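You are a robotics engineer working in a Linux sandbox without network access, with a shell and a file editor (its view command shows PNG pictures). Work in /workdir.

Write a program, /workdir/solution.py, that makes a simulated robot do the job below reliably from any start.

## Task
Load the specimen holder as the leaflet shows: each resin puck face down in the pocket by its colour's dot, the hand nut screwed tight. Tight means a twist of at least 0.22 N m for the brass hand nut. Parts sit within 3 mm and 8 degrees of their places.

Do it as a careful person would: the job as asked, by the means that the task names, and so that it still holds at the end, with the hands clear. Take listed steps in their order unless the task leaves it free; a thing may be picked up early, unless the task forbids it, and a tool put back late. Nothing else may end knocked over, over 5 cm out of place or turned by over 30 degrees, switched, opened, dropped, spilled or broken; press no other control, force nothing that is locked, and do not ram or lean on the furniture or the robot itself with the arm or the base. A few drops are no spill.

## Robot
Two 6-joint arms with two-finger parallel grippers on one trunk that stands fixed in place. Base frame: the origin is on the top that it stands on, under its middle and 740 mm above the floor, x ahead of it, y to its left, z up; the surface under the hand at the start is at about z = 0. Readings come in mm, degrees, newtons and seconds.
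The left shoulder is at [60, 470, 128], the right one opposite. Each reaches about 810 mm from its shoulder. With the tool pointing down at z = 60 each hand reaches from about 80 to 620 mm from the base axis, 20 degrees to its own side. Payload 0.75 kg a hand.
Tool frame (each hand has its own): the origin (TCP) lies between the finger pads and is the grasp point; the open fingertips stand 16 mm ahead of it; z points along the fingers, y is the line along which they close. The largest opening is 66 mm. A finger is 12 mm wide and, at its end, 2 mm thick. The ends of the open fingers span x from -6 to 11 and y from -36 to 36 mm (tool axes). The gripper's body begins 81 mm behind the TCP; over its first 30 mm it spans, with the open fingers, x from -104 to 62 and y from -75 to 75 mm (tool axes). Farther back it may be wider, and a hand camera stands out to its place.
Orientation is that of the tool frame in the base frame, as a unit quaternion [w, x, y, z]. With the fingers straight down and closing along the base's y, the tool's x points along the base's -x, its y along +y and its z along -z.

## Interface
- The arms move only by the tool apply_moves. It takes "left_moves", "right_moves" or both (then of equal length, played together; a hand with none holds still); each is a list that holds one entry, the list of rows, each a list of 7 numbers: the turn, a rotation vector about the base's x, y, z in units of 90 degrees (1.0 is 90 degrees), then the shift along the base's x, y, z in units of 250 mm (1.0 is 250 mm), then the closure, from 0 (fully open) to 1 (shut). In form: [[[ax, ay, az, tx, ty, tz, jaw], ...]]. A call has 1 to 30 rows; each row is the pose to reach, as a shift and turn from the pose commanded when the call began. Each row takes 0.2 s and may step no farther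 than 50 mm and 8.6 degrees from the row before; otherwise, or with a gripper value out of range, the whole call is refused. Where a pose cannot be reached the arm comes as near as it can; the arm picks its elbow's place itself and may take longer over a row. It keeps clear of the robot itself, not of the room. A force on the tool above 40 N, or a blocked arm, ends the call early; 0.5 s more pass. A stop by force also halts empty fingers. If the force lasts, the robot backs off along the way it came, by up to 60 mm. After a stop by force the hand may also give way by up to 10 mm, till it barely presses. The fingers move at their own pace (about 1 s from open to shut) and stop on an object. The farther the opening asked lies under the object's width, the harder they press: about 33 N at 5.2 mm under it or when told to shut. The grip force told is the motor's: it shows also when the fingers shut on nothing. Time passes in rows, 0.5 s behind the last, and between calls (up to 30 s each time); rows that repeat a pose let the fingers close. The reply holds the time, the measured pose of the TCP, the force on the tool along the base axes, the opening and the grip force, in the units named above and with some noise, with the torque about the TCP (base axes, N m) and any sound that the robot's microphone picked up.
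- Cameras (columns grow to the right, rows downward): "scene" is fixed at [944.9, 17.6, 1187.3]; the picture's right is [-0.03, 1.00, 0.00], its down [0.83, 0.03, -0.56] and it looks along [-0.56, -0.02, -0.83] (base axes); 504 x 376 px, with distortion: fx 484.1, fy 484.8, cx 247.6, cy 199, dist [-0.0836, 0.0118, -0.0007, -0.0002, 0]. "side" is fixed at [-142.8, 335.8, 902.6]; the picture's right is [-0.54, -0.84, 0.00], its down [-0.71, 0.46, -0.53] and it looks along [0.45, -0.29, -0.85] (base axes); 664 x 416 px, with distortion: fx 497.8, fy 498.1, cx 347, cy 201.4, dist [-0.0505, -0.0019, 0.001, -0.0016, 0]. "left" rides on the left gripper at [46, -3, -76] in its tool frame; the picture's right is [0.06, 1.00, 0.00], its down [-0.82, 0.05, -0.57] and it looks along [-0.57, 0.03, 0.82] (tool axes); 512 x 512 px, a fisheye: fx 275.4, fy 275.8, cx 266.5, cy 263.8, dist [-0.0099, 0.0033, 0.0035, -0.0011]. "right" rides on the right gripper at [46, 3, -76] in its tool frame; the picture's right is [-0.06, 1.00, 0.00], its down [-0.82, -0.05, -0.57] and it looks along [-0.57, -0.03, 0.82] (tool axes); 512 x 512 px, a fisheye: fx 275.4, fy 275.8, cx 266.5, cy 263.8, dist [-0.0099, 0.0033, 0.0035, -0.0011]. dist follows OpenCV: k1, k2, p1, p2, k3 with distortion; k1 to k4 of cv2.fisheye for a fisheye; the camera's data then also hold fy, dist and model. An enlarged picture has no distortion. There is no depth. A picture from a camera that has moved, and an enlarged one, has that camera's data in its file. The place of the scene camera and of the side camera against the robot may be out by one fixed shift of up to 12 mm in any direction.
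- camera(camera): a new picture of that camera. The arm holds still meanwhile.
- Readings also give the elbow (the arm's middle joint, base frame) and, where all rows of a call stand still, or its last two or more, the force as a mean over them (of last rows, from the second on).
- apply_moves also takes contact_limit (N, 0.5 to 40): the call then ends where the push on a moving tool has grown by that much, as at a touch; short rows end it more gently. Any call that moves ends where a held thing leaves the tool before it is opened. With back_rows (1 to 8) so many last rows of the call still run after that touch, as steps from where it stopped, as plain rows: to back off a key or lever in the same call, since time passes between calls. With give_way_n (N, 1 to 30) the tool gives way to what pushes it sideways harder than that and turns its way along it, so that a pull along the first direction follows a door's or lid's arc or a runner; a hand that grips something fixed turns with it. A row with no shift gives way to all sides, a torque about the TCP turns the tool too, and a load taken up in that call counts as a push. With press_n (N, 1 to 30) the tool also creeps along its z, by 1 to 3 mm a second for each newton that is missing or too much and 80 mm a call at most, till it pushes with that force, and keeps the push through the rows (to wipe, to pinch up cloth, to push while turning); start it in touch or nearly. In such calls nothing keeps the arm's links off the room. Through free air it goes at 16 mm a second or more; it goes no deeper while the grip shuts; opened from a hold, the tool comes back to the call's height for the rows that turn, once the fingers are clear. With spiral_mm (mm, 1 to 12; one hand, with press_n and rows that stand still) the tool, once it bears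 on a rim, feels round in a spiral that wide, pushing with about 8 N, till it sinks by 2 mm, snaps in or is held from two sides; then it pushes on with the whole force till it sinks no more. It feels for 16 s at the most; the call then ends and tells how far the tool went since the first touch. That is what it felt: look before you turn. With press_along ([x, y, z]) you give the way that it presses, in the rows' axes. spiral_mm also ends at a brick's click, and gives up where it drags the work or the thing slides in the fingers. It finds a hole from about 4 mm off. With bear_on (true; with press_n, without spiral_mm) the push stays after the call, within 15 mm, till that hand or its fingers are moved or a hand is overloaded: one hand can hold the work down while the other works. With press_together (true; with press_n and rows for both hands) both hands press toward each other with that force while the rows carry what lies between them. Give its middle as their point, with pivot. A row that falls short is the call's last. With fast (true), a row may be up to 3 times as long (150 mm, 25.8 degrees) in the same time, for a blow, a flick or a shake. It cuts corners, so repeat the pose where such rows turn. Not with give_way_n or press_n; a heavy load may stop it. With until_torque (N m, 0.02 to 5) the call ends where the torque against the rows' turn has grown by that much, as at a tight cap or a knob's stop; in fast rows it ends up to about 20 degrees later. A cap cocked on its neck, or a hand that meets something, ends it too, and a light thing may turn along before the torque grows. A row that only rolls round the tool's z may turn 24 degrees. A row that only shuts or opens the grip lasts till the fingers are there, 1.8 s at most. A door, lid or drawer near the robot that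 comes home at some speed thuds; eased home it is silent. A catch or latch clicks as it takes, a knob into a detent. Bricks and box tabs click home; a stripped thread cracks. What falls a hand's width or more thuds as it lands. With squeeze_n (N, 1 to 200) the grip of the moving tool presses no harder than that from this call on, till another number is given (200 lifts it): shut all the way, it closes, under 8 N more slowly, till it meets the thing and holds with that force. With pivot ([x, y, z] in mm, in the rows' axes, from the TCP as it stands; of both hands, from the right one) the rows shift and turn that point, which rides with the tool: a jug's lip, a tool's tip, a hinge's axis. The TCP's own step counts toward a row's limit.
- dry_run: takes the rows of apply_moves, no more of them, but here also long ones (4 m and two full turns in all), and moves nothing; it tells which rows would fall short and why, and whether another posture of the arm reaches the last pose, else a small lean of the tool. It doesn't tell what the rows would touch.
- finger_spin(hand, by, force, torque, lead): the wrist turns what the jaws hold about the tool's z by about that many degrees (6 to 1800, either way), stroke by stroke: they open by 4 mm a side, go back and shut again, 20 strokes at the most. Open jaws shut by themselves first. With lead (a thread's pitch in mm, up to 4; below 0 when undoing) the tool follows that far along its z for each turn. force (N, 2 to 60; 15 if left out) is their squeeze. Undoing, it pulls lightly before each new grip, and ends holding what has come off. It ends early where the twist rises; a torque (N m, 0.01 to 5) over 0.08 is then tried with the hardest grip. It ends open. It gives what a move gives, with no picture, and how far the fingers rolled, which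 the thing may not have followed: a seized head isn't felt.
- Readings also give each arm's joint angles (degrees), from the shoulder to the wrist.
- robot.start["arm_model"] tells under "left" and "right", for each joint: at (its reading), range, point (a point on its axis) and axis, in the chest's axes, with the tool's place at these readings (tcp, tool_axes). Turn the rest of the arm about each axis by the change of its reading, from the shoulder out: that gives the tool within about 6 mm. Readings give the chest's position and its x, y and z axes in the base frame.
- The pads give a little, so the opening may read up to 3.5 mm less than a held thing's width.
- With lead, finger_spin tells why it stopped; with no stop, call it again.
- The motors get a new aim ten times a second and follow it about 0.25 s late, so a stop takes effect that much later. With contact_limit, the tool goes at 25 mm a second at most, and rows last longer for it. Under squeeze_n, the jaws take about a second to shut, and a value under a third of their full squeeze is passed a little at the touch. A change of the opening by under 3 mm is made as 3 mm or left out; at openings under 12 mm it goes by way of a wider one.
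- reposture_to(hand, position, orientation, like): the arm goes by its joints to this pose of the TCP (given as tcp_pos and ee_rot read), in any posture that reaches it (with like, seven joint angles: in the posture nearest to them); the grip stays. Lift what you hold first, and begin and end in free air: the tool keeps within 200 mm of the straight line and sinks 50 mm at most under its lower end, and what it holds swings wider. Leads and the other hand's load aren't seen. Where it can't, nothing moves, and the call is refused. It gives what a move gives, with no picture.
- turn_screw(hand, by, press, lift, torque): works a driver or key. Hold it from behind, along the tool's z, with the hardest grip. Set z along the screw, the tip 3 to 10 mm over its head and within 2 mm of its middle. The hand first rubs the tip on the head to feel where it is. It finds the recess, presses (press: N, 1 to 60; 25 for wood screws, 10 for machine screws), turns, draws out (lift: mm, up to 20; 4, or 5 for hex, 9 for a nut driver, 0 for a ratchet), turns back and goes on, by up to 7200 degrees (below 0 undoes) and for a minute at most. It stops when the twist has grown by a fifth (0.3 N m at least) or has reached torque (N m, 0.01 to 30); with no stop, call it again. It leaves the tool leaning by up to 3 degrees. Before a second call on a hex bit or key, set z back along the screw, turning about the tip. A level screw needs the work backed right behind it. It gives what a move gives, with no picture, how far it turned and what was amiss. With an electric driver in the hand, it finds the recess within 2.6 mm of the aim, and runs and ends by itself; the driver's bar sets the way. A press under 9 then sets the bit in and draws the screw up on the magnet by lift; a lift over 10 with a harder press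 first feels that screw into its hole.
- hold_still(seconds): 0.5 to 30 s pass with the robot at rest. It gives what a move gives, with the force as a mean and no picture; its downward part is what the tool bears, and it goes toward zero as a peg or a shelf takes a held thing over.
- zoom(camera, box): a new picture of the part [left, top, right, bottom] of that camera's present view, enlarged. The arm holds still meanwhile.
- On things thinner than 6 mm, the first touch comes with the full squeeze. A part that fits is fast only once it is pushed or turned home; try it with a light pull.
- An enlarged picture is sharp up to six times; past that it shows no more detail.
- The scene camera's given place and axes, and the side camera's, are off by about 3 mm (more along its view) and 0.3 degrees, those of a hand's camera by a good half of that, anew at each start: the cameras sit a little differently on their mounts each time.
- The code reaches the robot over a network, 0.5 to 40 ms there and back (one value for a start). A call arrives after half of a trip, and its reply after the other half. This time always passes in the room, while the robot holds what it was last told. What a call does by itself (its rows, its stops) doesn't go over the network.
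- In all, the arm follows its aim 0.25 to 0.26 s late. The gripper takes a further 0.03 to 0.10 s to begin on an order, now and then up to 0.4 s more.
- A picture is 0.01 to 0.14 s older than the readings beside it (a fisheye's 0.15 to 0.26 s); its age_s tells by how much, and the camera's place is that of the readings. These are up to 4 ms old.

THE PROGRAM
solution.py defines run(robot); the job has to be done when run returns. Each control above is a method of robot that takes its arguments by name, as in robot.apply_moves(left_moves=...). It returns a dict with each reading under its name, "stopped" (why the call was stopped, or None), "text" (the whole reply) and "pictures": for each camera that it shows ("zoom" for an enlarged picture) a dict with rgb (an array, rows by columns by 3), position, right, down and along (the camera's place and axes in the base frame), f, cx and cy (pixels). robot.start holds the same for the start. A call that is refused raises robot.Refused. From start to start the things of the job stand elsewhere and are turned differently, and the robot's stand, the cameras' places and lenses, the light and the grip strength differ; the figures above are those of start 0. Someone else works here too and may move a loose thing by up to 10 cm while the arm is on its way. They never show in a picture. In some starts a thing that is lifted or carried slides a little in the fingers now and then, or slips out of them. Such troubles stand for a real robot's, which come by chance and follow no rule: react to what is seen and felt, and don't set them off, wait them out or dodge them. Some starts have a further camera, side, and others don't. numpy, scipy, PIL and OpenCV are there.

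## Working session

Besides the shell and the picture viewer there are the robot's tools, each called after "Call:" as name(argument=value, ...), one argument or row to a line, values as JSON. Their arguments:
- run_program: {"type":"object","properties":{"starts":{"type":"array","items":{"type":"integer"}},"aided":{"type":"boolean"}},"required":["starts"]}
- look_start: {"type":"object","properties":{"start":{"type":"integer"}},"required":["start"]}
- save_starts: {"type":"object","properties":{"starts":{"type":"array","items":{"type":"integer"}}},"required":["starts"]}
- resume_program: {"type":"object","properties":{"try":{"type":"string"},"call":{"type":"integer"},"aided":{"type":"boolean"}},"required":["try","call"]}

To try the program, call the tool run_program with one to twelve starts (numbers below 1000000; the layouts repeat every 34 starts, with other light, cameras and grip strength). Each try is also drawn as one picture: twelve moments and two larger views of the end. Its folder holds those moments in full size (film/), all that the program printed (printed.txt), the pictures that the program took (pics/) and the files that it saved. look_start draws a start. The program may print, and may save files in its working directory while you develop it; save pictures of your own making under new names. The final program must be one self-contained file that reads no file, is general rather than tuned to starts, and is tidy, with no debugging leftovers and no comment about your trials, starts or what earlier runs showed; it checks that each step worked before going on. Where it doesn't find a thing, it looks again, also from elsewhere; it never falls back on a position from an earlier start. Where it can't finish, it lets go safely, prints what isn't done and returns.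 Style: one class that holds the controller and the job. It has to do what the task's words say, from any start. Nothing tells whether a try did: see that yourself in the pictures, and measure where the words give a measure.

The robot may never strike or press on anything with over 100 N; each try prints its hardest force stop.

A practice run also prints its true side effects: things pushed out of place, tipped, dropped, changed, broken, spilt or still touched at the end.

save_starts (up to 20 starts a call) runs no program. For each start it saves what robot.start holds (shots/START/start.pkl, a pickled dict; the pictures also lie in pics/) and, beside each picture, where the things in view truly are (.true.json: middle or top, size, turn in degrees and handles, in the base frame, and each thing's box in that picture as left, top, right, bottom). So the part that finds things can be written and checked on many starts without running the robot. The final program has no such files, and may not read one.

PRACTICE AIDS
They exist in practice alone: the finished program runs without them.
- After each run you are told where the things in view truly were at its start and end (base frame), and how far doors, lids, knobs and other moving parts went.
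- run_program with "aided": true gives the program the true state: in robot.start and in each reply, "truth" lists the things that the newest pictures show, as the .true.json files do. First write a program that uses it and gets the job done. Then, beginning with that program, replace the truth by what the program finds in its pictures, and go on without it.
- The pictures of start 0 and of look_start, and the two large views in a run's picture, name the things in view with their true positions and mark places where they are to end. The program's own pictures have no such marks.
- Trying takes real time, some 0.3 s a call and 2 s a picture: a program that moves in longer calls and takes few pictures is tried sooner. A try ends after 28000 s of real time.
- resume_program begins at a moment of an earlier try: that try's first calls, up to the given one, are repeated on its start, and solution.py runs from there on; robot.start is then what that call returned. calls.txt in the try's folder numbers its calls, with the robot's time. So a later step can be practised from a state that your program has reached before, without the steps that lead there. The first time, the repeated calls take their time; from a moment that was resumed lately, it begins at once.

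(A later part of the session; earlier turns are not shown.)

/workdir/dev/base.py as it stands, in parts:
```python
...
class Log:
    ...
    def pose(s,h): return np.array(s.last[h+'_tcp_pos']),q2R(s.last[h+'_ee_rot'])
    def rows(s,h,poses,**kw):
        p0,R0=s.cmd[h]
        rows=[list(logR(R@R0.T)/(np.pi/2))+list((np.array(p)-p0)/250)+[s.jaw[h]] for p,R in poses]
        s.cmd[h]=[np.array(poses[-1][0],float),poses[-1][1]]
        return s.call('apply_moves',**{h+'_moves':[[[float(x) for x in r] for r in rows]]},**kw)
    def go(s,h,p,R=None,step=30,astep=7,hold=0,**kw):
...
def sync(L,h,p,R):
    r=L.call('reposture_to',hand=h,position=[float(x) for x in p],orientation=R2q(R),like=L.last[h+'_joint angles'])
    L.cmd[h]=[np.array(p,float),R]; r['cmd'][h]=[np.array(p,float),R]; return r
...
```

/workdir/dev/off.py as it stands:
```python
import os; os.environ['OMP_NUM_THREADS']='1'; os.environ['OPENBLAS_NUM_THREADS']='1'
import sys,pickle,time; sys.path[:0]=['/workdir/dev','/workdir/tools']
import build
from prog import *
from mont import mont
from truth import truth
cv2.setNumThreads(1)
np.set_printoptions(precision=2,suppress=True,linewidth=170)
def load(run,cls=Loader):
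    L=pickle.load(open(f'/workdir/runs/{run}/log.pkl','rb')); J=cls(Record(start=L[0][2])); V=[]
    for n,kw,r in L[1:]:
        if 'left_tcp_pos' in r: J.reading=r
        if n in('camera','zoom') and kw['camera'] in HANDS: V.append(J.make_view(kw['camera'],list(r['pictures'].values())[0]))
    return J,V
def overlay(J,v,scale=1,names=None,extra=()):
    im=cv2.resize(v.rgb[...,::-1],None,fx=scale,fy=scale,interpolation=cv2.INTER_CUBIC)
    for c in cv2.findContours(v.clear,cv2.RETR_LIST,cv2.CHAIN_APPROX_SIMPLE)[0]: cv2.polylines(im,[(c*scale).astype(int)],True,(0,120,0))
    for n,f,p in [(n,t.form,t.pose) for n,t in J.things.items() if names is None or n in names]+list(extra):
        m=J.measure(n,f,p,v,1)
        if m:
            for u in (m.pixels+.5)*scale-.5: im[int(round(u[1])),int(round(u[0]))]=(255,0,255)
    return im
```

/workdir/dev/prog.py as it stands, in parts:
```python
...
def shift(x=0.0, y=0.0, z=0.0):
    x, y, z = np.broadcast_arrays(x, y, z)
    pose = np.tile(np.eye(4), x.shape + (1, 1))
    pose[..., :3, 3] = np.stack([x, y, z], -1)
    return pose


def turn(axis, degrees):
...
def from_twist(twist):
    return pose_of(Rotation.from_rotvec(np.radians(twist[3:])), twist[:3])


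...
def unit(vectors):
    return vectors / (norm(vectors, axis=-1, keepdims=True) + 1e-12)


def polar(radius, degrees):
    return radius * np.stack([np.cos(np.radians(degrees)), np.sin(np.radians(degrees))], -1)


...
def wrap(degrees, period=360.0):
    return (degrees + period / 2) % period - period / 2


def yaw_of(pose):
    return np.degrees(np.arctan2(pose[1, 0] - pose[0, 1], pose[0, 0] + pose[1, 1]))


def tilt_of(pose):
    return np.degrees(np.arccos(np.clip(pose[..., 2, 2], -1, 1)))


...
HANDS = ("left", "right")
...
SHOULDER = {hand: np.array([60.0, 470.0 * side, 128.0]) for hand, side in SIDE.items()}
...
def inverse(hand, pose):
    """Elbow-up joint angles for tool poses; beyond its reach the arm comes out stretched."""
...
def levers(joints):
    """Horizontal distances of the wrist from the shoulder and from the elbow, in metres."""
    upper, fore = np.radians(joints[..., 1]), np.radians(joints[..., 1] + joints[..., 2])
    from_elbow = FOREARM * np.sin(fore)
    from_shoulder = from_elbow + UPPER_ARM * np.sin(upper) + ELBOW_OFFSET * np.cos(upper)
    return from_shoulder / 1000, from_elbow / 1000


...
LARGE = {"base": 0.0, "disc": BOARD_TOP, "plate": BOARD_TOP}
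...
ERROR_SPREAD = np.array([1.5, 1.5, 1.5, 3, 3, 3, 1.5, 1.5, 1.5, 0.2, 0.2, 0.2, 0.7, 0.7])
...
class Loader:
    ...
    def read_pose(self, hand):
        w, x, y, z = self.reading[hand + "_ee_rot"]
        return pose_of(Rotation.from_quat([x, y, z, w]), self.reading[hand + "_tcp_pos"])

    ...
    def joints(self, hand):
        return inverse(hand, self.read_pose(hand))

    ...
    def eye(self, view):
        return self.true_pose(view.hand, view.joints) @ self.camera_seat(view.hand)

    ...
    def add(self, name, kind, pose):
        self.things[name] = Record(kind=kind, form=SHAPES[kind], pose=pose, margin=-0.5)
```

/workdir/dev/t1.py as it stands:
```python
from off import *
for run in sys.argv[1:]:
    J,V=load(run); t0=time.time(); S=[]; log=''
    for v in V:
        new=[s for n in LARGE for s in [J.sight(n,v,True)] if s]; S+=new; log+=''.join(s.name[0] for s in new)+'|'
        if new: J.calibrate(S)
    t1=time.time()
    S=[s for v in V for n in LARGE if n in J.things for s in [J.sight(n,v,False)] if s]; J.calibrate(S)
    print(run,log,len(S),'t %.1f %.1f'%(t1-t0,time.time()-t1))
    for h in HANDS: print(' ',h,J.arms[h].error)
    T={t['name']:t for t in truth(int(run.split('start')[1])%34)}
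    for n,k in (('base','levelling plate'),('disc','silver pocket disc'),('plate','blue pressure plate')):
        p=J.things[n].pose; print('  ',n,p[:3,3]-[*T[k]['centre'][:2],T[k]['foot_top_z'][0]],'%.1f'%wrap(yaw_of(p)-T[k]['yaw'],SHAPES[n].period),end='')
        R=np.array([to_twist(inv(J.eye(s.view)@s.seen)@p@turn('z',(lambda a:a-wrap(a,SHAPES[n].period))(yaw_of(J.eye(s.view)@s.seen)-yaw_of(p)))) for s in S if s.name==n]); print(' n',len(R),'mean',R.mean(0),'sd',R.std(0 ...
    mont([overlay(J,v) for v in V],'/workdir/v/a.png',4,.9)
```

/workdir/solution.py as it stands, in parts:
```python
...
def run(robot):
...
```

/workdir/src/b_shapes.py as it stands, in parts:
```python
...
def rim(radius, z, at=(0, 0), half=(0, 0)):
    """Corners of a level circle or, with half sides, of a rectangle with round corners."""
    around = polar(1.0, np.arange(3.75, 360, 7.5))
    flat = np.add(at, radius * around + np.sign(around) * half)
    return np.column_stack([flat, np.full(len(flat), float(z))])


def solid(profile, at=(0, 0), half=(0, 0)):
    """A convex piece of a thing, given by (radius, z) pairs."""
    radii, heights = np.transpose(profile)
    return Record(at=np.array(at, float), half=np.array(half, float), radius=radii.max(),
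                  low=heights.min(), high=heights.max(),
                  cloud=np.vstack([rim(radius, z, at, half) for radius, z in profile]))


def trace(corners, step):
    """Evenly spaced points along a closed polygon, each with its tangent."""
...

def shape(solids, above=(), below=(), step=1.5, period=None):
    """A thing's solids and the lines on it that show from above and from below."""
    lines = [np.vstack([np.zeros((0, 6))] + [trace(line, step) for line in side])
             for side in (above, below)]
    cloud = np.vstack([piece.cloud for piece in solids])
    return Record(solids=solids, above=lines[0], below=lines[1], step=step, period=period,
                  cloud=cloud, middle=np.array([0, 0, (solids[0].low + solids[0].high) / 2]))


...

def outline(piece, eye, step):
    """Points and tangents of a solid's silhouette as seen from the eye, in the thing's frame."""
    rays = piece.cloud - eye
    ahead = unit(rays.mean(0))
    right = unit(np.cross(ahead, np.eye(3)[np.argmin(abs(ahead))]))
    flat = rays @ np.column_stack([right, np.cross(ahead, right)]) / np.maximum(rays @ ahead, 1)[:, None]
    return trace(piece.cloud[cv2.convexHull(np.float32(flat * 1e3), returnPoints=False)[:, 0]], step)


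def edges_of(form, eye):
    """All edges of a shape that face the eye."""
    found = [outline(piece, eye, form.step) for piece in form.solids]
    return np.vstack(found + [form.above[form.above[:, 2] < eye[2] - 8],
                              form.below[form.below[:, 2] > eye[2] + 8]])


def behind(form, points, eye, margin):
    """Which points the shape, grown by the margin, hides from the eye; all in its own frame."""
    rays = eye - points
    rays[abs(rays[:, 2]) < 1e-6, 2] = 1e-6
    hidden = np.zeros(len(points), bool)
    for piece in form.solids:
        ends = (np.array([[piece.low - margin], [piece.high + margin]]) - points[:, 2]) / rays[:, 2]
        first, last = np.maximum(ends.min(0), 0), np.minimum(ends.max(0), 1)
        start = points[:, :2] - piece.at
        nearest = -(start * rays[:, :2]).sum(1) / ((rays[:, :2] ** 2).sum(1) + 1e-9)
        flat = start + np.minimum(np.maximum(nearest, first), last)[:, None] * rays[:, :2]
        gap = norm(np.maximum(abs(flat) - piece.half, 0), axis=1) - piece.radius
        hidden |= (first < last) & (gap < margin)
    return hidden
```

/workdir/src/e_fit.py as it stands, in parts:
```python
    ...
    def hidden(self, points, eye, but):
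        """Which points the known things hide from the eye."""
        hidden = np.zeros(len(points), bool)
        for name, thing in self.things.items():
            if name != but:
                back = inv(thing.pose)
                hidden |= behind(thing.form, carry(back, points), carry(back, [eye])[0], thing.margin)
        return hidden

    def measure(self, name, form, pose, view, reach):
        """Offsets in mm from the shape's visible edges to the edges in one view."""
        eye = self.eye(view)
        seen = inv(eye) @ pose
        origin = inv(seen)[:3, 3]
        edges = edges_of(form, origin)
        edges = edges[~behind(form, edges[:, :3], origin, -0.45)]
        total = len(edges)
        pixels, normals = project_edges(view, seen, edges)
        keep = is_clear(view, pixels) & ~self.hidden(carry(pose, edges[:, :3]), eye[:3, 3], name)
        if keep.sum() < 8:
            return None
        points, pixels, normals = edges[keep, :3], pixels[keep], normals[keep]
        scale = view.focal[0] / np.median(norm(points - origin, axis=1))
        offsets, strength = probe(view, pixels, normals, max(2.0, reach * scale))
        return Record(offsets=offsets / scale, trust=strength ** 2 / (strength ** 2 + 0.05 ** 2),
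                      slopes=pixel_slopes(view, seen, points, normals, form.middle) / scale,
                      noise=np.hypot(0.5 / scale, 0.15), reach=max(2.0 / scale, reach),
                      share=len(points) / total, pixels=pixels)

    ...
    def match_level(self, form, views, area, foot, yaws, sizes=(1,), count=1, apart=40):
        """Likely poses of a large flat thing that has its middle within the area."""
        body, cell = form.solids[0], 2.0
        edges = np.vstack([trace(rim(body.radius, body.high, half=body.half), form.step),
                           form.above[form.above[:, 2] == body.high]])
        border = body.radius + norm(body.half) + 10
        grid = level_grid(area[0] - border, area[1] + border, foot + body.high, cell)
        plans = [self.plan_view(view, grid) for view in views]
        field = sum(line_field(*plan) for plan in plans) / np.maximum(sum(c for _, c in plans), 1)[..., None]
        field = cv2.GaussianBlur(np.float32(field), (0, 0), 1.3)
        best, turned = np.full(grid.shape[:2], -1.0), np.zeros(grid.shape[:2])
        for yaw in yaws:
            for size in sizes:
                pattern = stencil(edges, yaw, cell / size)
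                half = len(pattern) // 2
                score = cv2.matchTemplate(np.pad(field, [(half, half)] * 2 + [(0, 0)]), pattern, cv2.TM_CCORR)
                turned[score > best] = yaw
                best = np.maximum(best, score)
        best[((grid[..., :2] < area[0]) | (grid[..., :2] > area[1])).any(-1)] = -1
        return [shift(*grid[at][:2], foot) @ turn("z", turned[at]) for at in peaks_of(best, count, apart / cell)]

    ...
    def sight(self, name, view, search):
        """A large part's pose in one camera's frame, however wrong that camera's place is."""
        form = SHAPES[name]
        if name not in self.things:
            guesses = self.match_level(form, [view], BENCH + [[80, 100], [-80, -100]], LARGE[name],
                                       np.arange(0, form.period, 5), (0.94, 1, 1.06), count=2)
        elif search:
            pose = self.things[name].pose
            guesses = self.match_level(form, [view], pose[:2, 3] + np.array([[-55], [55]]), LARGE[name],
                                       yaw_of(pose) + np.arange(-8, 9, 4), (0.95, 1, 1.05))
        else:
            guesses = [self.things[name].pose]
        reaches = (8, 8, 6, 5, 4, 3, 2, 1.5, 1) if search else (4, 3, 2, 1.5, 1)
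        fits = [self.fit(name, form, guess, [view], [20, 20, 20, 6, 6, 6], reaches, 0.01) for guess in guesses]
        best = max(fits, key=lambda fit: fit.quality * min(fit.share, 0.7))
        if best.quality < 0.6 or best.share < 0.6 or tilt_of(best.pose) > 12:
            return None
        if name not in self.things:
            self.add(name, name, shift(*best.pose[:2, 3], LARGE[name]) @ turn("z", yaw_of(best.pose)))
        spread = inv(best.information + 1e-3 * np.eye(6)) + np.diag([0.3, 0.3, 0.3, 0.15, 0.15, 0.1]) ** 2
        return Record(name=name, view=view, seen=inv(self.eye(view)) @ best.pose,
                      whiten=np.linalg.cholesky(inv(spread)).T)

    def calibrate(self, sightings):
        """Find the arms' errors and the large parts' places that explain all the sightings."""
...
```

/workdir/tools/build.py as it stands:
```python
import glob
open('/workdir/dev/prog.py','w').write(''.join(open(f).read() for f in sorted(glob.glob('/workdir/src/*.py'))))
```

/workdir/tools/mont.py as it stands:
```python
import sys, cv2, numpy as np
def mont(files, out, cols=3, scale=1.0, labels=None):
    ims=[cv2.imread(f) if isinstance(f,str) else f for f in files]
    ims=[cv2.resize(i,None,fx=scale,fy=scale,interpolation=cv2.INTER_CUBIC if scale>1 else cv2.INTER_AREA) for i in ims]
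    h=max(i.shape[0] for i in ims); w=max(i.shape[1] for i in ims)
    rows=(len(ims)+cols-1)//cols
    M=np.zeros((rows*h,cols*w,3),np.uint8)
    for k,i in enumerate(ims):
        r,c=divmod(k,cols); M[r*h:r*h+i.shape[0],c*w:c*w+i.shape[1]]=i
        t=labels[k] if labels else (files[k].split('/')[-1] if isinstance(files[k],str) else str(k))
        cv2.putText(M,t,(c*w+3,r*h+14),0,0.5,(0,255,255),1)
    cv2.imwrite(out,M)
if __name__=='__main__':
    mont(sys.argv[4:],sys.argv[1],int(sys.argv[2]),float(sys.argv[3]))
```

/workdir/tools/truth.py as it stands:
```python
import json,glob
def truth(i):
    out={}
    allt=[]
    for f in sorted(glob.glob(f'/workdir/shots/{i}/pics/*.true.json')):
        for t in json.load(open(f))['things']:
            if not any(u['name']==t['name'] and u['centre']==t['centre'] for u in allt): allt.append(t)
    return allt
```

```bash
cd /workdir && python3 - <<'E'
p='src/b_shapes.py'; s=open(p).read()
a=s.index('def shape('); b=s.index('def outline(')
s=s[:a]+'''def shape(solids, above=(), below=(), holes=(), step=1.5, period=None):
    """A thing's solids, the lines that show from above and from below, and its through holes."""
    above = list(above) + [rim(radius, high, at) for at, radius, _, high in holes]
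    lines = [np.vstack([np.zeros((0, 6))] + [trace(line, step) for line in side]) for side in (above, below)]
    bores = [Record(at=at, radius=radius, depth=high - low, edges=trace(rim(radius, low, at), step))
             for at, radius, low, high in holes if radius > 5]
    return Record(solids=solids, above=lines[0], below=lines[1], bores=bores, step=step, period=period,
                  cloud=np.vstack([piece.cloud for piece in solids]),
                  middle=np.array([0, 0, (solids[0].low + solids[0].high) / 2]))


POCKETS = polar(52, np.arange(0, 360, 60))
DOTS = polar(74, np.arange(0, 360, 60))
PIN_HOLES = polar(64, np.array([30, 150, 270]))
DOWEL = polar(68, 90)
BOARD_TOP, BASE_TOP, DOWEL_TOP, STUD_TOP = 18.0, 12.0, 28.2, 75.0
DISC_TOP, PUCK_HEIGHT, SPIGOT, PIN_HEIGHT, PLATE_HEIGHT = 10.0, 24.0, 9.0, 40.0, 20.0

SHAPES = {
    "base": shape([solid([(12, 0.6), (12, 11.2)], half=(73, 73)),
                   solid([(4.8, BASE_TOP), (4.8, 73), (4, STUD_TOP)]),
                   solid([(2.8, BASE_TOP), (2.8, 22), (1.3, DOWEL_TOP)], DOWEL)],
                  [rim(4, STUD_TOP)], step=4, period=90),
    "disc": shape([solid([(80, 0), (80, 9.5)]), solid([(14.9, 10.5), (14.9, 22)])],
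                  [rim(79.8, 9.7), rim(14.3, 22), rim(5.3, 22.5)] + [rim(4.7, 10.1, at) for at in DOTS],
                  holes=[(at, 15.7, 0.2, 9.1) for at in POCKETS] + [(at, 4.3, 0, 9.3) for at in PIN_HOLES]
                  + [(DOWEL, 3.4, 0, 9.4)], step=4, period=60),
    "plate": shape([solid([(76, 0.75), (76, 5.25)]), solid([(14.8, 6.4), (14.8, 19.2)])],
                   [rim(14.2, 19.4), rim(5.4, 19.5)],
                   holes=[(at, 8, 0.9, 5.1) for at in POCKETS] + [(at, 6.55, 0.9, 5.1) for at in PIN_HOLES],
                   step=4, period=60),
    "board": shape([solid([(8, 0), (8, BOARD_TOP)], half=(102, 117))],
                   [rim(8, BOARD_TOP, half=(102, 117))], step=8, period=180),
    "puck": shape([solid([(14.2, 0), (15, 0.8), (15, PUCK_HEIGHT - 0.8), (14.2, PUCK_HEIGHT)])],
                  [rim(14.6, PUCK_HEIGHT - 0.4)], [rim(14.6, 0.4)]),
    "pin": shape([solid([(6, SPIGOT), (6, 35), (3.5, PIN_HEIGHT)]), solid([(2.8, 0), (3.9, 1.5), (3.9, SPIGOT)])],
                 [rim(3.5, PIN_HEIGHT)], step=1),
    "nut": shape([solid([(17.7, 4), (17.7, 16)]), solid([(13, 0), (13, 4)])],
                 [rim(17.3, 16), rim(5, 16)], [rim(13, 0), rim(5, 0)]),
}


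'''+s[b:]
a=s.index('def edges_of('); b=s.index('def behind(')
s=s[:a]+s[b:]+'''

def edges_of(form, eye):
    """The edges of a shape that the eye sees when nothing else is in the way."""
    edges = np.vstack([outline(piece, eye, form.step) for piece in form.solids]
                      + [form.above[form.above[:, 2] < eye[2] - 8], form.below[form.below[:, 2] > eye[2] + 8]])
    found = [edges[~behind(form.solids, edges[:, :3], eye, -0.95)]]
    for bore in form.bores:
        rays = eye - bore.edges[:, :3]
        mouth = bore.edges[:, :3] + rays * bore.depth / np.maximum(rays[:, 2:], 1)
        found.append(bore.edges[(norm(mouth[:, :2] - bore.at, axis=1) < bore.radius - 1)
                                & ~behind(form.solids[1:], mouth, eye, 0)])
    return np.vstack(found)
'''
s=s.replace('''def behind(form, points, eye, margin):
    """Which points the shape, grown by the margin, hides from the eye; all in its own frame."""''','''def behind(solids, points, eye, margin):
    """Which points the solids, grown by the margin, hide from the eye; all in the thing's frame."""''').replace("    for piece in form.solids:\n        ends","    for piece in solids:\n        ends")
open(p,'w').write(s)
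p='src/e_fit.py'; s=open(p).read()
s=s.replace("behind(thing.form, carry","behind(thing.form.solids, carry").replace("        edges = edges[~behind(form, edges[:, :3], origin, -0.45)]\n","")
s=s.replace("form.above[form.above[:, 2] == body.high]","form.above[abs(form.above[:, 2] - body.high) < 1]")
s=s.replace('''        if best.quality < 0.6 or best.share < 0.6 or tilt_of(best.pose) > 12:
            return None''','''        steep = unit(self.eye(view)[:3, 3] - best.pose[:3, 3])[2] > 0.65
        if best.quality < 0.6 or best.share < 0.6 or tilt_of(best.pose) > 12 or not steep:
            return None''')
open(p,'w').write(s)
p='dev/t1.py'; s=open(p).read()
s=s.replace("J,V=load(run);","J,V=load(run); V=[v for v in V if v.focal[0]<700];")
s=s.replace('''    S=[s for v in V for n in LARGE if n in J.things for s in [J.sight(n,v,False)] if s]; J.calibrate(S)
''','''    T={t['name']:t for t in truth(int(run.split('start')[1])%34)}
    for n,k in (('base','levelling plate'),('disc','silver pocket disc'),('plate','blue pressure plate')):
        p=J.things[n].pose; a=T[k]['yaw']-yaw_of(p); J.things[n].pose=p@turn('z',a-wrap(a,SHAPES[n].period))
    S=[s for v in V for n in LARGE if n in J.things for s in [J.sight(n,v,False)] if s]; J.calibrate(S)
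''')
open(p,'w').write(s)
E
cd dev; python3 t1.py 009_start{7,8,33} 006_start3 008_start{0,7,29}
```

```text
009_start7 bd|bd|d||d|d|d|d|d|d|||||b|b|b||||bp|b|p||p|p|p|p|p|p|||||b|b|b|b||||| 31 t 30.6 2.9
  left [ 0.15 -0.11  0.15  0.6   0.62 -0.28  1.21 -0.36 -1.72 -0.17 -0.12 -0.11  0.11 -0.01]
  right [-0.36 -0.13  0.08  1.6  -0.62  1.8  -0.34 -0.57 -2.56  0.02  0.07  0.07 -0.03  0.05]
   base [2.15 2.51 0.05] 0.4 n 14 mean [ 0.09 -0.05  0.22 -0.    0.01 -0.03] sd [0.32 0.4  0.68 0.09 0.14 0.08]
   disc [ 0.89  2.68 -0.4 ] 0.2 n 9 mean [-0.02 -0.04  0.3  -0.09 -0.    0.  ] sd [0.25 0.25 0.45 0.19 0.31 0.09]
   plate [2.67 2.23 0.03] 0.5 n 8 mean [ 0.01 -0.02  0.18 -0.21 -0.03  0.01] sd [0.28 0.25 0.23 0.04 0.13 0.04]
009_start8 bd|bd|d||d|d|d|d|d|d|||||b|b|||||bp|b|p||p|p|p|p|p|p|||||b|b||||| 25 t 27.4 1.7
  left [-0.14  0.16 -0.29  0.63  0.89 -1.83  0.71 -0.1  -1.69 -0.01  0.11  0.06 -0.05 -0.2 ]
  right [ 0.4   0.17  0.17 -1.   -0.81 -0.75  0.39  0.75 -0.03 -0.1  -0.1  -0.08  0.07 -0.19]
   base [0.16 0.86 0.56] -0.4 n 8 mean [-0.08 -0.08  0.18  0.17  0.12 -0.01] sd [0.26 0.59 0.54 0.17 0.14 0.07]
   disc [ 0.27  1.09 -0.13] 0.0 n 9 mean [-0.02 -0.05  0.23 -0.15 -0.08 -0.01] sd [0.16 0.16 0.37 0.21 0.27 0.06]
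   plate [ 1.58  1.07 -0.28] 0.6 n 8 mean [-0.03 -0.02  0.12  0.15 -0.26  0.01] sd [0.23 0.23 0.25 0.16 0.16 0.09]
009_start33 bd|bd|d||d|d|d|d|d|d|||||b|b|b|b|b||||bp|bp|p||p|p|p|p|p|p|||||b|b|b|b|b|b||| 35 t 33.9 2.5
  left [-0.44 -0.04  0.48  1.75  1.64  1.56 -0.65  0.01 -3.45 -0.05  0.1   0.09  0.05 -0.16]
  right [ 0.4  -0.36  0.56 -0.74  0.77  1.36  1.01  0.74 -0.61  0.07  0.05  0.03 -0.16  0.26]
   base [-5.11  0.01  0.01] 0.4 n 16 mean [ 0.08 -0.05  0.23 -0.01  0.04 -0.01] sd [0.38 0.47 0.82 0.2  0.19 0.12]
   disc [-6.03  0.71 -1.07] 0.1 n 10 mean [-0.02 -0.02  0.23  0.08 -0.1  -0.02] sd [0.28 0.21 0.44 0.12 0.28 0.1 ]
   plate [-5.41 -0.09  0.13] 0.2 n 9 mean [ 0.   -0.07  0.2  -0.21 -0.07  0.02] sd [0.22 0.38 0.34 0.15 0.26 0.09]
006_start3 bd|bd|bd|d|d|d|d|d|d|d|d|bd|d|d|d|bd|d|bd|d|d|d|d|d|d|d|d|p|p|p|bp|p|bp|bp|p||p|p|bp|b|bp|p|bp|p|p|p|bdp|p|p|p|p|p|bp| 66 t 61.4 2.8
  left [ 0.09  0.11  0.06  0.47 -0.02  3.06 -0.93  0.4  -0.72  0.07 -0.12 -0.05  0.07 -0.17]
  right [-0.21  0.13 -0.45  0.62  0.24 -3.97 -0.56 -0.53  0.88 -0.05  0.11  0.07 -0.07  0.14]
   base [ 0.9  -0.62  0.04] 0.4 n 15 mean [-0.03  0.02 -0.    0.06  0.15  0.03] sd [0.36 0.26 0.41 0.26 0.29 0.06]
   disc [ 0.34  0.72 -0.97] 0.6 n 27 mean [-0.02 -0.04  0.14  0.07  0.14  0.02] sd [0.17 0.2  0.25 0.15 0.18 0.05]
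   plate [ 1.19 -0.05  0.68] 0.4 n 24 mean [-0.04 -0.04  0.12 -0.18  0.2   0.02] sd [0.21 0.17 0.3  0.17 0.17 0.11]
008_start0 bd|bd|d||d|d|bp|bd|p||p|p| 14 t 9.7 1.2
  left [ 0.08 -0.15  0.01 -0.9  -0.66  3.34 -0.13 -0.56 -1.39  0.   -0.01  0.01  0.06 -0.  ]
  right [-1.47 -0.32  0.37  2.31  0.88 -1.43  2.25  0.92 -0.71 -0.14  0.01 -0.04  0.64 -0.08]
   base [ 0.49 -3.18  0.21] -0.8 n 4 mean [-0.23  0.27  0.52  0.22 -0.02 -0.04] sd [1.42 0.55 0.71 0.2  0.15 0.08]
   disc [ 1.61 -2.8  -0.02] -0.1 n 6 mean [-0.02 -0.04  0.26 -0.02 -0.1  -0.02] sd [0.3  0.26 0.51 0.29 0.3  0.04]
   plate [-0.69 -2.28 -0.21] -0.5 n 4 mean [ 0.03 -0.04  0.19  0.08  0.07  0.01] sd [0.36 0.23 0.16 0.2  0.23 0.04]
008_start7 bd|bd|d||d|d|bp|b|p||p|p| 13 t 9.7 0.7
  left [ 0.28 -0.35  0.22  0.49  0.54 -0.28  0.69 -0.25 -1.49 -0.14 -0.01 -0.02  0.4  -0.01]
  right [-0.46 -0.33  0.38  1.67 -0.84  1.73  0.28 -0.48 -2.46  0.05 -0.04 -0.02 -0.08  0.01]
   base [2.73 2.37 0.27] 0.4 n 4 mean [-0.03  0.15  0.35  0.01 -0.01  0.02] sd [0.03 1.   0.6  0.05 0.08 0.22]
   disc [ 1.22  2.81 -0.19] 0.3 n 5 mean [-0.   -0.06  0.37 -0.12  0.06  0.  ] sd [0.1  0.13 0.47 0.19 0.36 0.08]
   plate [ 2.59  1.98 -0.04] 0.4 n 4 mean [-0.01 -0.05  0.33 -0.19 -0.1   0.  ] sd [0.25 0.23 0.33 0.08 0.22 0.12]
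008_start29 bd|b|d||d|d|p|bp|p||p|p| 12 t 8.8 0.7
  left [-0.35 -0.27  0.36 -0.38 -0.07  1.54  0.26  0.74  0.74  0.01 -0.14 -0.1  -0.23  0.1 ]
  right [-0.44 -0.21  0.13 -0.5   2.39 -1.88  0.6   0.56  0.85 -0.03  0.09  0.04  0.34 -0.02]
   base [-4.07 -3.11  0.07] -0.1 n 3 mean [-0.45  0.04  0.38 -0.03 -0.1  -0.01] sd [0.92 0.06 0.74 0.2  0.06 0.03]
   disc [-1.82 -3.1  -0.02] -0.1 n 4 mean [ 0.12 -0.    0.37 -0.05 -0.3  -0.03] sd [0.13 0.3  0.37 0.23 0.23 0.08]
   plate [-5.19 -3.24 -0.06] -0.8 n 5 mean [-0.05 -0.06  0.21 -0.12 -0.05 -0.02] sd [0.17 0.09 0.18 0.15 0.19 0.05]
```

```bash
cd /workdir/dev && cat > t2.py <<'E'
from off import *
import os
for run in sys.argv[1:]:
    J,V=load(run); V=[v for v in V if v.focal[0]<700]; fn=f'/workdir/v/S_{run}.pkl'
    if not os.path.exists(fn):
        S=[]
        for k,v in enumerate(V):
            if v.fisheye is None: continue
            new=[s for n in LARGE for s in [J.sight(n,v,True)] if s]; S+=new
            if new and sum(s.view.hand==v.hand for s in S)<9: J.calibrate(S)
        J.calibrate(S)
        T={t['name']:t for t in truth(int(run.split('start')[1])%34)}
        for n,k in (('base','levelling plate'),('disc','silver pocket disc'),('plate','blue pressure plate')):
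            p=J.things[n].pose; a=T[k]['yaw']-yaw_of(p); J.things[n].pose=p@turn('z',a-wrap(a,SHAPES[n].period))
        S=[s for v in V for n in LARGE if n in J.things for s in [J.sight(n,v,False)] if s]; J.calibrate(S)
        pickle.dump(([(s.name,s.view.hand,s.view.joints,s.seen,s.whiten) for s in S],J.arms,J.things),open(fn,'wb'))
    S,arms,things=pickle.load(open(fn,'rb'))
    names=list(LARGE); ni=np.array([names.index(s[0]) for s in S]); hi=np.array([HANDS.index(s[1]) for s in S]); Q=np.array([s[2] for s in S])
    mid=np.array([shift(*SHAPES[n].middle) for n in names]); C=np.array([s[3] for s in S])@mid[ni]; W=np.array([s[4] for s in S])
    def res(x,sp,raw=False):
        E=np.zeros((len(S),4,4)); n=len(sp)
        for k,h in enumerate(HANDS):
            e=x[k*n:(k+1)*n]; q=Q[hi==k]; q2=q+e[:6]; q2[:,1:3]+=e[12:14]*np.stack(levers(q),-1); q=q2.T
            E[hi==k]=(shift(*SHOULDER[h])@from_twist(e[14:20])@turn('z',q[0])@turn('y',q[1])@shift(60,0,300+e[20])@turn('y',q[2])@shift(z=300+e[21])@turn('z',q[3])@turn('y',q[4]+e[22]*np.sin(np.radians(q[1]+q[2]+q[4])))@turn('z',q[5])@shift(z=200))@arms[h].mount@from_twist(e[6:12])
        P=x[2*n:].reshape(3,4); T=shift(P[:,0],P[:,1],P[:,2])@turn('z',P[:,3])@mid; D=inv(E@C)@T[ni]
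        d=np.c_[D[:,:3,3],np.degrees(D[:,2,1]),np.degrees(D[:,0,2]),np.degrees(D[:,1,0])]; m=(W@d[...,None])[...,0]
        if raw: return d,m
        return np.r_[x[:2*n]/np.tile(sp,2),(P[:,2]-[0,18,18])/.15,(m/(1+(m*m).sum(1,keepdims=True)/16)**.4).ravel()]
    z=1e-4; print(run,len(S))
    for lab,ex in (('plain',[z]*9),('basez',[z,z,2]+[z]*6),('tilt',[z]*3+[.4,.4,z]+[z]*3),('base',[2,2,2,.4,.4,z,z,z,z]),('links',[z]*6+[2,2,z]),('wsag',[z]*8+[1]),('all',[2,2,2,.4,.4,z,2,2,1])):
        sp=np.r_[ERROR_SPREAD,ex]; x0=np.concatenate([np.r_[arms[h].error,np.zeros(9)] for h in HANDS]+[np.r_[things[n].pose[:3,3],yaw_of(things[n].pose)] for n in names])
        r=least_squares(res,x0,args=(sp,),method='lm'); n=len(sp)
        print('  ',lab,'cost %.1f'%r.cost,[r.x[k*n+14:k*n+23][np.array(ex)>z] for k in (0,1)],'sag',r.x[12:14],r.x[n+12:n+14],'basexy',r.x[2*n:2*n+2])
E
python3 t2.py 006_start3 009_start{7,8,33}
```

```text
006_start3 66
   plain cost 51.1 [array([], dtype=float64), array([], dtype=float64)] sag [ 0.4  -0.21] [-0.34  0.14] basexy [286.81 -26.29]
   basez cost 47.2 [array([1.52]), array([-1.7])] sag [ 0.2  -0.14] [-0.12 -0.01] basexy [286.84 -26.58]
   tilt cost 34.1 [array([ 0.22, -0.19]), array([-0.  ,  0.35])] sag [ 0.07 -0.14] [-0.1  0.1] basexy [286.56 -26.42]
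   base cost 30.4 [array([-0.02,  0.66,  1.32,  0.18, -0.18]), array([ 0.02, -0.66, -1.08,  0.1 ,  0.27])] sag [-0.18 -0.14] [-0.15 -0.05] basexy [286.33 -26.5 ]
   links cost 50.2 [array([0.45, 0.02]), array([-0.11,  0.21])] sag [ 0.36 -0.15] [-0.23  0.19] basexy [286.96 -26.5 ]
   wsag cost 50.2 [array([-0.09]), array([0.07])] sag [ 0.37 -0.21] [-0.31  0.1 ] basexy [286.83 -26.16]
   all cost 28.4 [array([-0.02,  1.03,  1.02,  0.14, -0.19,  0.51,  0.16, -0.03]), array([ 0.02, -1.03, -1.5 ,  0.13,  0.25,  0.57,  0.71, -0.02])] sag [-0.16 -0.08] [0.07 0.  ] basexy [286.52 -26.43]
009_start7 31
   plain cost 42.2 [array([], dtype=float64), array([], dtype=float64)] sag [ 0.2  -0.02] [-0.04  0.05] basexy [315.1   -6.44]
   basez cost 41.4 [array([1.25]), array([0.55])] sag [0.07 0.03] [-0.1   0.08] basexy [315.31  -6.49]
   tilt cost 40.9 [array([ 0.14, -0.06]), array([0.02, 0.11])] sag [ 0.1  -0.02] [0.08 0.04] basexy [315.09  -6.57]
   base cost 39.7 [array([-0.03,  0.54,  1.11,  0.08, -0.07]), array([ 0.03, -0.54,  0.8 ,  0.05,  0.09])] sag [-0.11  0.02] [-0.05  0.09] basexy [314.93  -6.65]
   links cost 41.2 [array([ 0.76, -0.21]), array([0.04, 0.23])] sag [ 0.06 -0.05] [0.06 0.06] basexy [315.45  -6.62]
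   wsag cost 42.0 [array([-0.02]), array([-0.08])] sag [ 0.2  -0.03] [-0.02  0.05] basexy [315.07  -6.46]
   all cost 37.3 [array([-0.03,  1.36,  1.04,  0.05, -0.06,  1.08,  0.29,  0.11]), array([ 0.03, -1.36,  0.58,  0.09,  0.07,  0.79,  0.63, -0.05])] sag [-0.2 -0. ] [0.01 0.08] basexy [315.38  -6.73]
009_start8 25
   plain cost 28.6 [array([], dtype=float64), array([], dtype=float64)] sag [ 0.08 -0.2 ] [ 0.18 -0.2 ] basexy [352.06  -5.09]
   basez cost 26.2 [array([0.92]), array([2.42])] sag [-0.03 -0.15] [-0.03 -0.09] basexy [352.2   -5.08]
   tilt cost 20.3 [array([ 0.07, -0.01]), array([-0.24, -0.46])] sag [ 0.07 -0.2 ] [-0.15 -0.21] basexy [352.24  -4.97]
   base cost 18.4 [array([ 0.04, -0.41,  0.81,  0.09,  0.03]), array([-0.04,  0.41,  1.85, -0.25, -0.41])] sag [ 0.03 -0.15] [-0.27 -0.11] basexy [352.73  -4.95]
   links cost 25.6 [array([1.1 , 0.74]), array([0.77, 0.44])] sag [ 0.09 -0.14] [ 0.31 -0.14] basexy [353.32  -5.53]
   wsag cost 28.1 [array([0.05]), array([-0.2])] sag [ 0.06 -0.2 ] [ 0.26 -0.2 ] basexy [351.87  -5.28]
   all cost 15.6 [array([0.03, 0.36, 0.73, 0.05, 0.04, 1.15, 0.86, 0.13]), array([-0.03, -0.36,  1.42, -0.19, -0.47,  0.54,  0.8 , -0.17])] sag [ 0.02 -0.11] [-0.02 -0.08] basexy [353.36  -5.51]
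009_start33 35
   plain cost 60.0 [array([], dtype=float64), array([], dtype=float64)] sag [ 0.42 -0.19] [-0.26  0.24] basexy [269.77  -9.81]
   basez cost 59.5 [array([1.08]), array([-0.26])] sag [ 0.29 -0.14] [-0.22  0.23] basexy [269.84  -9.91]
   tilt cost 51.3 [array([ 0.05, -0.39]), array([0.16, 0.1 ])] sag [-0.06 -0.07] [-0.03  0.24] basexy [269.92 -10.15]
   base cost 51.1 [array([-0.01, -0.23,  0.16,  0.06, -0.37]), array([ 0.01,  0.23, -0.19,  0.14,  0.12])] sag [-0.05 -0.07] [0.03 0.25] basexy [270.   -10.19]
   links cost 55.2 [array([1.33, 0.44]), array([ 0.59, -0.09])] sag [ 0.28 -0.2 ] [-0.34  0.28] basexy [270.36 -10.26]
   wsag cost 59.7 [array([0.13]), array([-0.])] sag [ 0.4  -0.19] [-0.26  0.24] basexy [269.83  -9.84]
   all cost 45.0 [array([-0.02,  0.83, -0.14, -0.03, -0.38,  1.35,  1.03,  0.14]), array([ 0.02, -0.83, -1.84,  0.22,  0.1 ,  1.67,  0.02, -0.09])] sag [-0.02 -0.03] [-0.15  0.24] basexy [270.57 -10.56]
```

```bash
cd /workdir/dev && cat > t3.py <<'E'
from off import *
import glob
rows=[]
for f in sorted(glob.glob('/workdir/runs/*/log.pkl')):
    if '009' not in f and '008' not in f and '007' not in f: continue
    L=pickle.load(open(f,'rb')); J=Loader(Record(start=L[0][2])); prev={}; synced=set()
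    for n,kw,r in L[1:]:
        if 'left_tcp_pos' not in r: continue
        J.reading=r
        if n=='reposture_to': synced.add(kw['hand'])
        for h in HANDS:
            q=J.joints(h); c=np.eye(4); c[:3,3],c[:3,:3]=r['cmd'][h]; qc=inverse(h,c)
            if n=='apply_moves' and h+'_moves' in kw and h in synced and not any('reach' in k for k in r) and h in prev and q[4]>20: rows.append(np.r_[int(f.split('start')[1].split('/')[0])%34,HANDS.index(h),q,q-prev[h],q-qc,norm(J.read_pose(h)[:2,3]-SHOULDER[h][:2])/1000])
            prev[h]=q
R=np.array(rows); q,dq,e,rt=R[:,2:8],R[:,8:14],R[:,14:20],R[:,20]; ls,le=levers(q); print(len(R))
for j in range(6):
    for d in (1,-1):
        m=(dq[:,j]*d>1.0)&(abs(e[:,j])<3); A=np.c_[np.ones(len(R)),ls if j!=2 else le][m]; x=np.linalg.lstsq(A,e[m,j],rcond=None)[0]; r=e[m,j]-A@x
        print(j+1,d,m.sum(),'mean %.2f sd %.2f'%(e[m,j].mean(),e[m,j].std()),'fit',x,'sd %.2f'%r.std(),' per start',np.array([np.median(r[(R[m,0]==s)]) for s in np.unique(R[m,0])]))
for j in (1,2):
  m=(dq[:,j]<-1)&(abs(e[:,j])<3); l=(ls if j==1 else le); o=np.argsort(l[m]); print([(round(float(l[m][c].mean()),2),round(float(np.median(e[m,j][c])),2),round(float(e[m,j][c].std()),2)) for c in np.array_split(o,7)])
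E
python3 t3.py
```

```text
327
1 1 119 mean -0.08 sd 0.20 fit [-0.41  0.9 ] sd 0.17  per start [-0.14 -0.03 -0.1  -0.02 -0.    0.11 -0.11  0.07  0.05  0.04]
1 -1 122 mean 0.12 sd 0.20 fit [ 0.27 -0.4 ] sd 0.19  per start [-0.01 -0.    0.01 -0.02 -0.07 -0.   -0.05  0.02  0.01  0.04]
2 1 124 mean 0.19 sd 0.25 fit [-0.16  0.84] sd 0.24  per start [ 0.01 -0.13 -0.03  0.    0.09  0.08 -0.01  0.05 -0.04  0.12]
2 -1 123 mean 1.12 sd 0.46 fit [-0.25  4.5 ] sd 0.17  per start [ 0.16  0.02 -0.05 -0.03 -0.01 -0.12  0.03 -0.14  0.01  0.05]
3 1 144 mean 0.03 sd 0.19 fit [ 0.07 -0.12] sd 0.19  per start [-0.14 -0.01 -0.02 -0.01  0.08  0.01 -0.02  0.16 -0.05 -0.02]
3 -1 110 mean 0.93 sd 0.35 fit [0.82 0.39] sd 0.35  per start [ 0.07  0.02  0.05 -0.08 -0.1  -0.01  0.06 -0.11  0.22 -0.16]
4 1 127 mean -0.24 sd 0.18 fit [-0.23 -0.02] sd 0.18  per start [ 0.06  0.11 -0.06 -0.02  0.02 -0.03  0.06 -0.01 -0.08 -0.04]
4 -1 122 mean 0.26 sd 0.16 fit [ 0.38 -0.34] sd 0.16  per start [-0.02  0.05  0.21 -0.06 -0.05 -0.09  0.09 -0.11 -0.02 -0.06]
5 1 107 mean -0.26 sd 0.30 fit [-0.22 -0.12] sd 0.30  per start [-0.    0.15 -0.05  0.06 -0.04  0.04  0.08  0.07 -0.1  -0.15]
5 -1 131 mean 0.17 sd 0.19 fit [0.13 0.12] sd 0.19  per start [ 0.02  0.07 -0.01 -0.    0.01 -0.01 -0.11 -0.07 -0.1   0.06]
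6 1 119 mean -0.19 sd 0.24 fit [-0.26  0.18] sd 0.24  per start [ 0.09  0.01 -0.14 -0.04  0.03  0.06 -0.02  0.03 -0.18  0.12]
6 -1 125 mean 0.23 sd 0.29 fit [0.21 0.05] sd 0.29  per start [-0.16 -0.06  0.01 -0.11 -0.05  0.1   0.01 -0.13  0.21  0.02]
[(0.18, 0.61, 0.23), (0.2, 0.63, 0.1), (0.25, 0.86, 0.18), (0.32, 1.15, 0.14), (0.34, 1.35, 0.14), (0.38, 1.44, 0.16), (0.47, 1.85, 0.23)]
[(0.27, 0.84, 0.27), (0.29, 0.94, 0.17), (0.29, 1.01, 0.24), (0.3, 0.72, 0.52), (0.3, 1.02, 0.35), (0.3, 0.92, 0.26), (0.3, 0.95, 0.43)]
```

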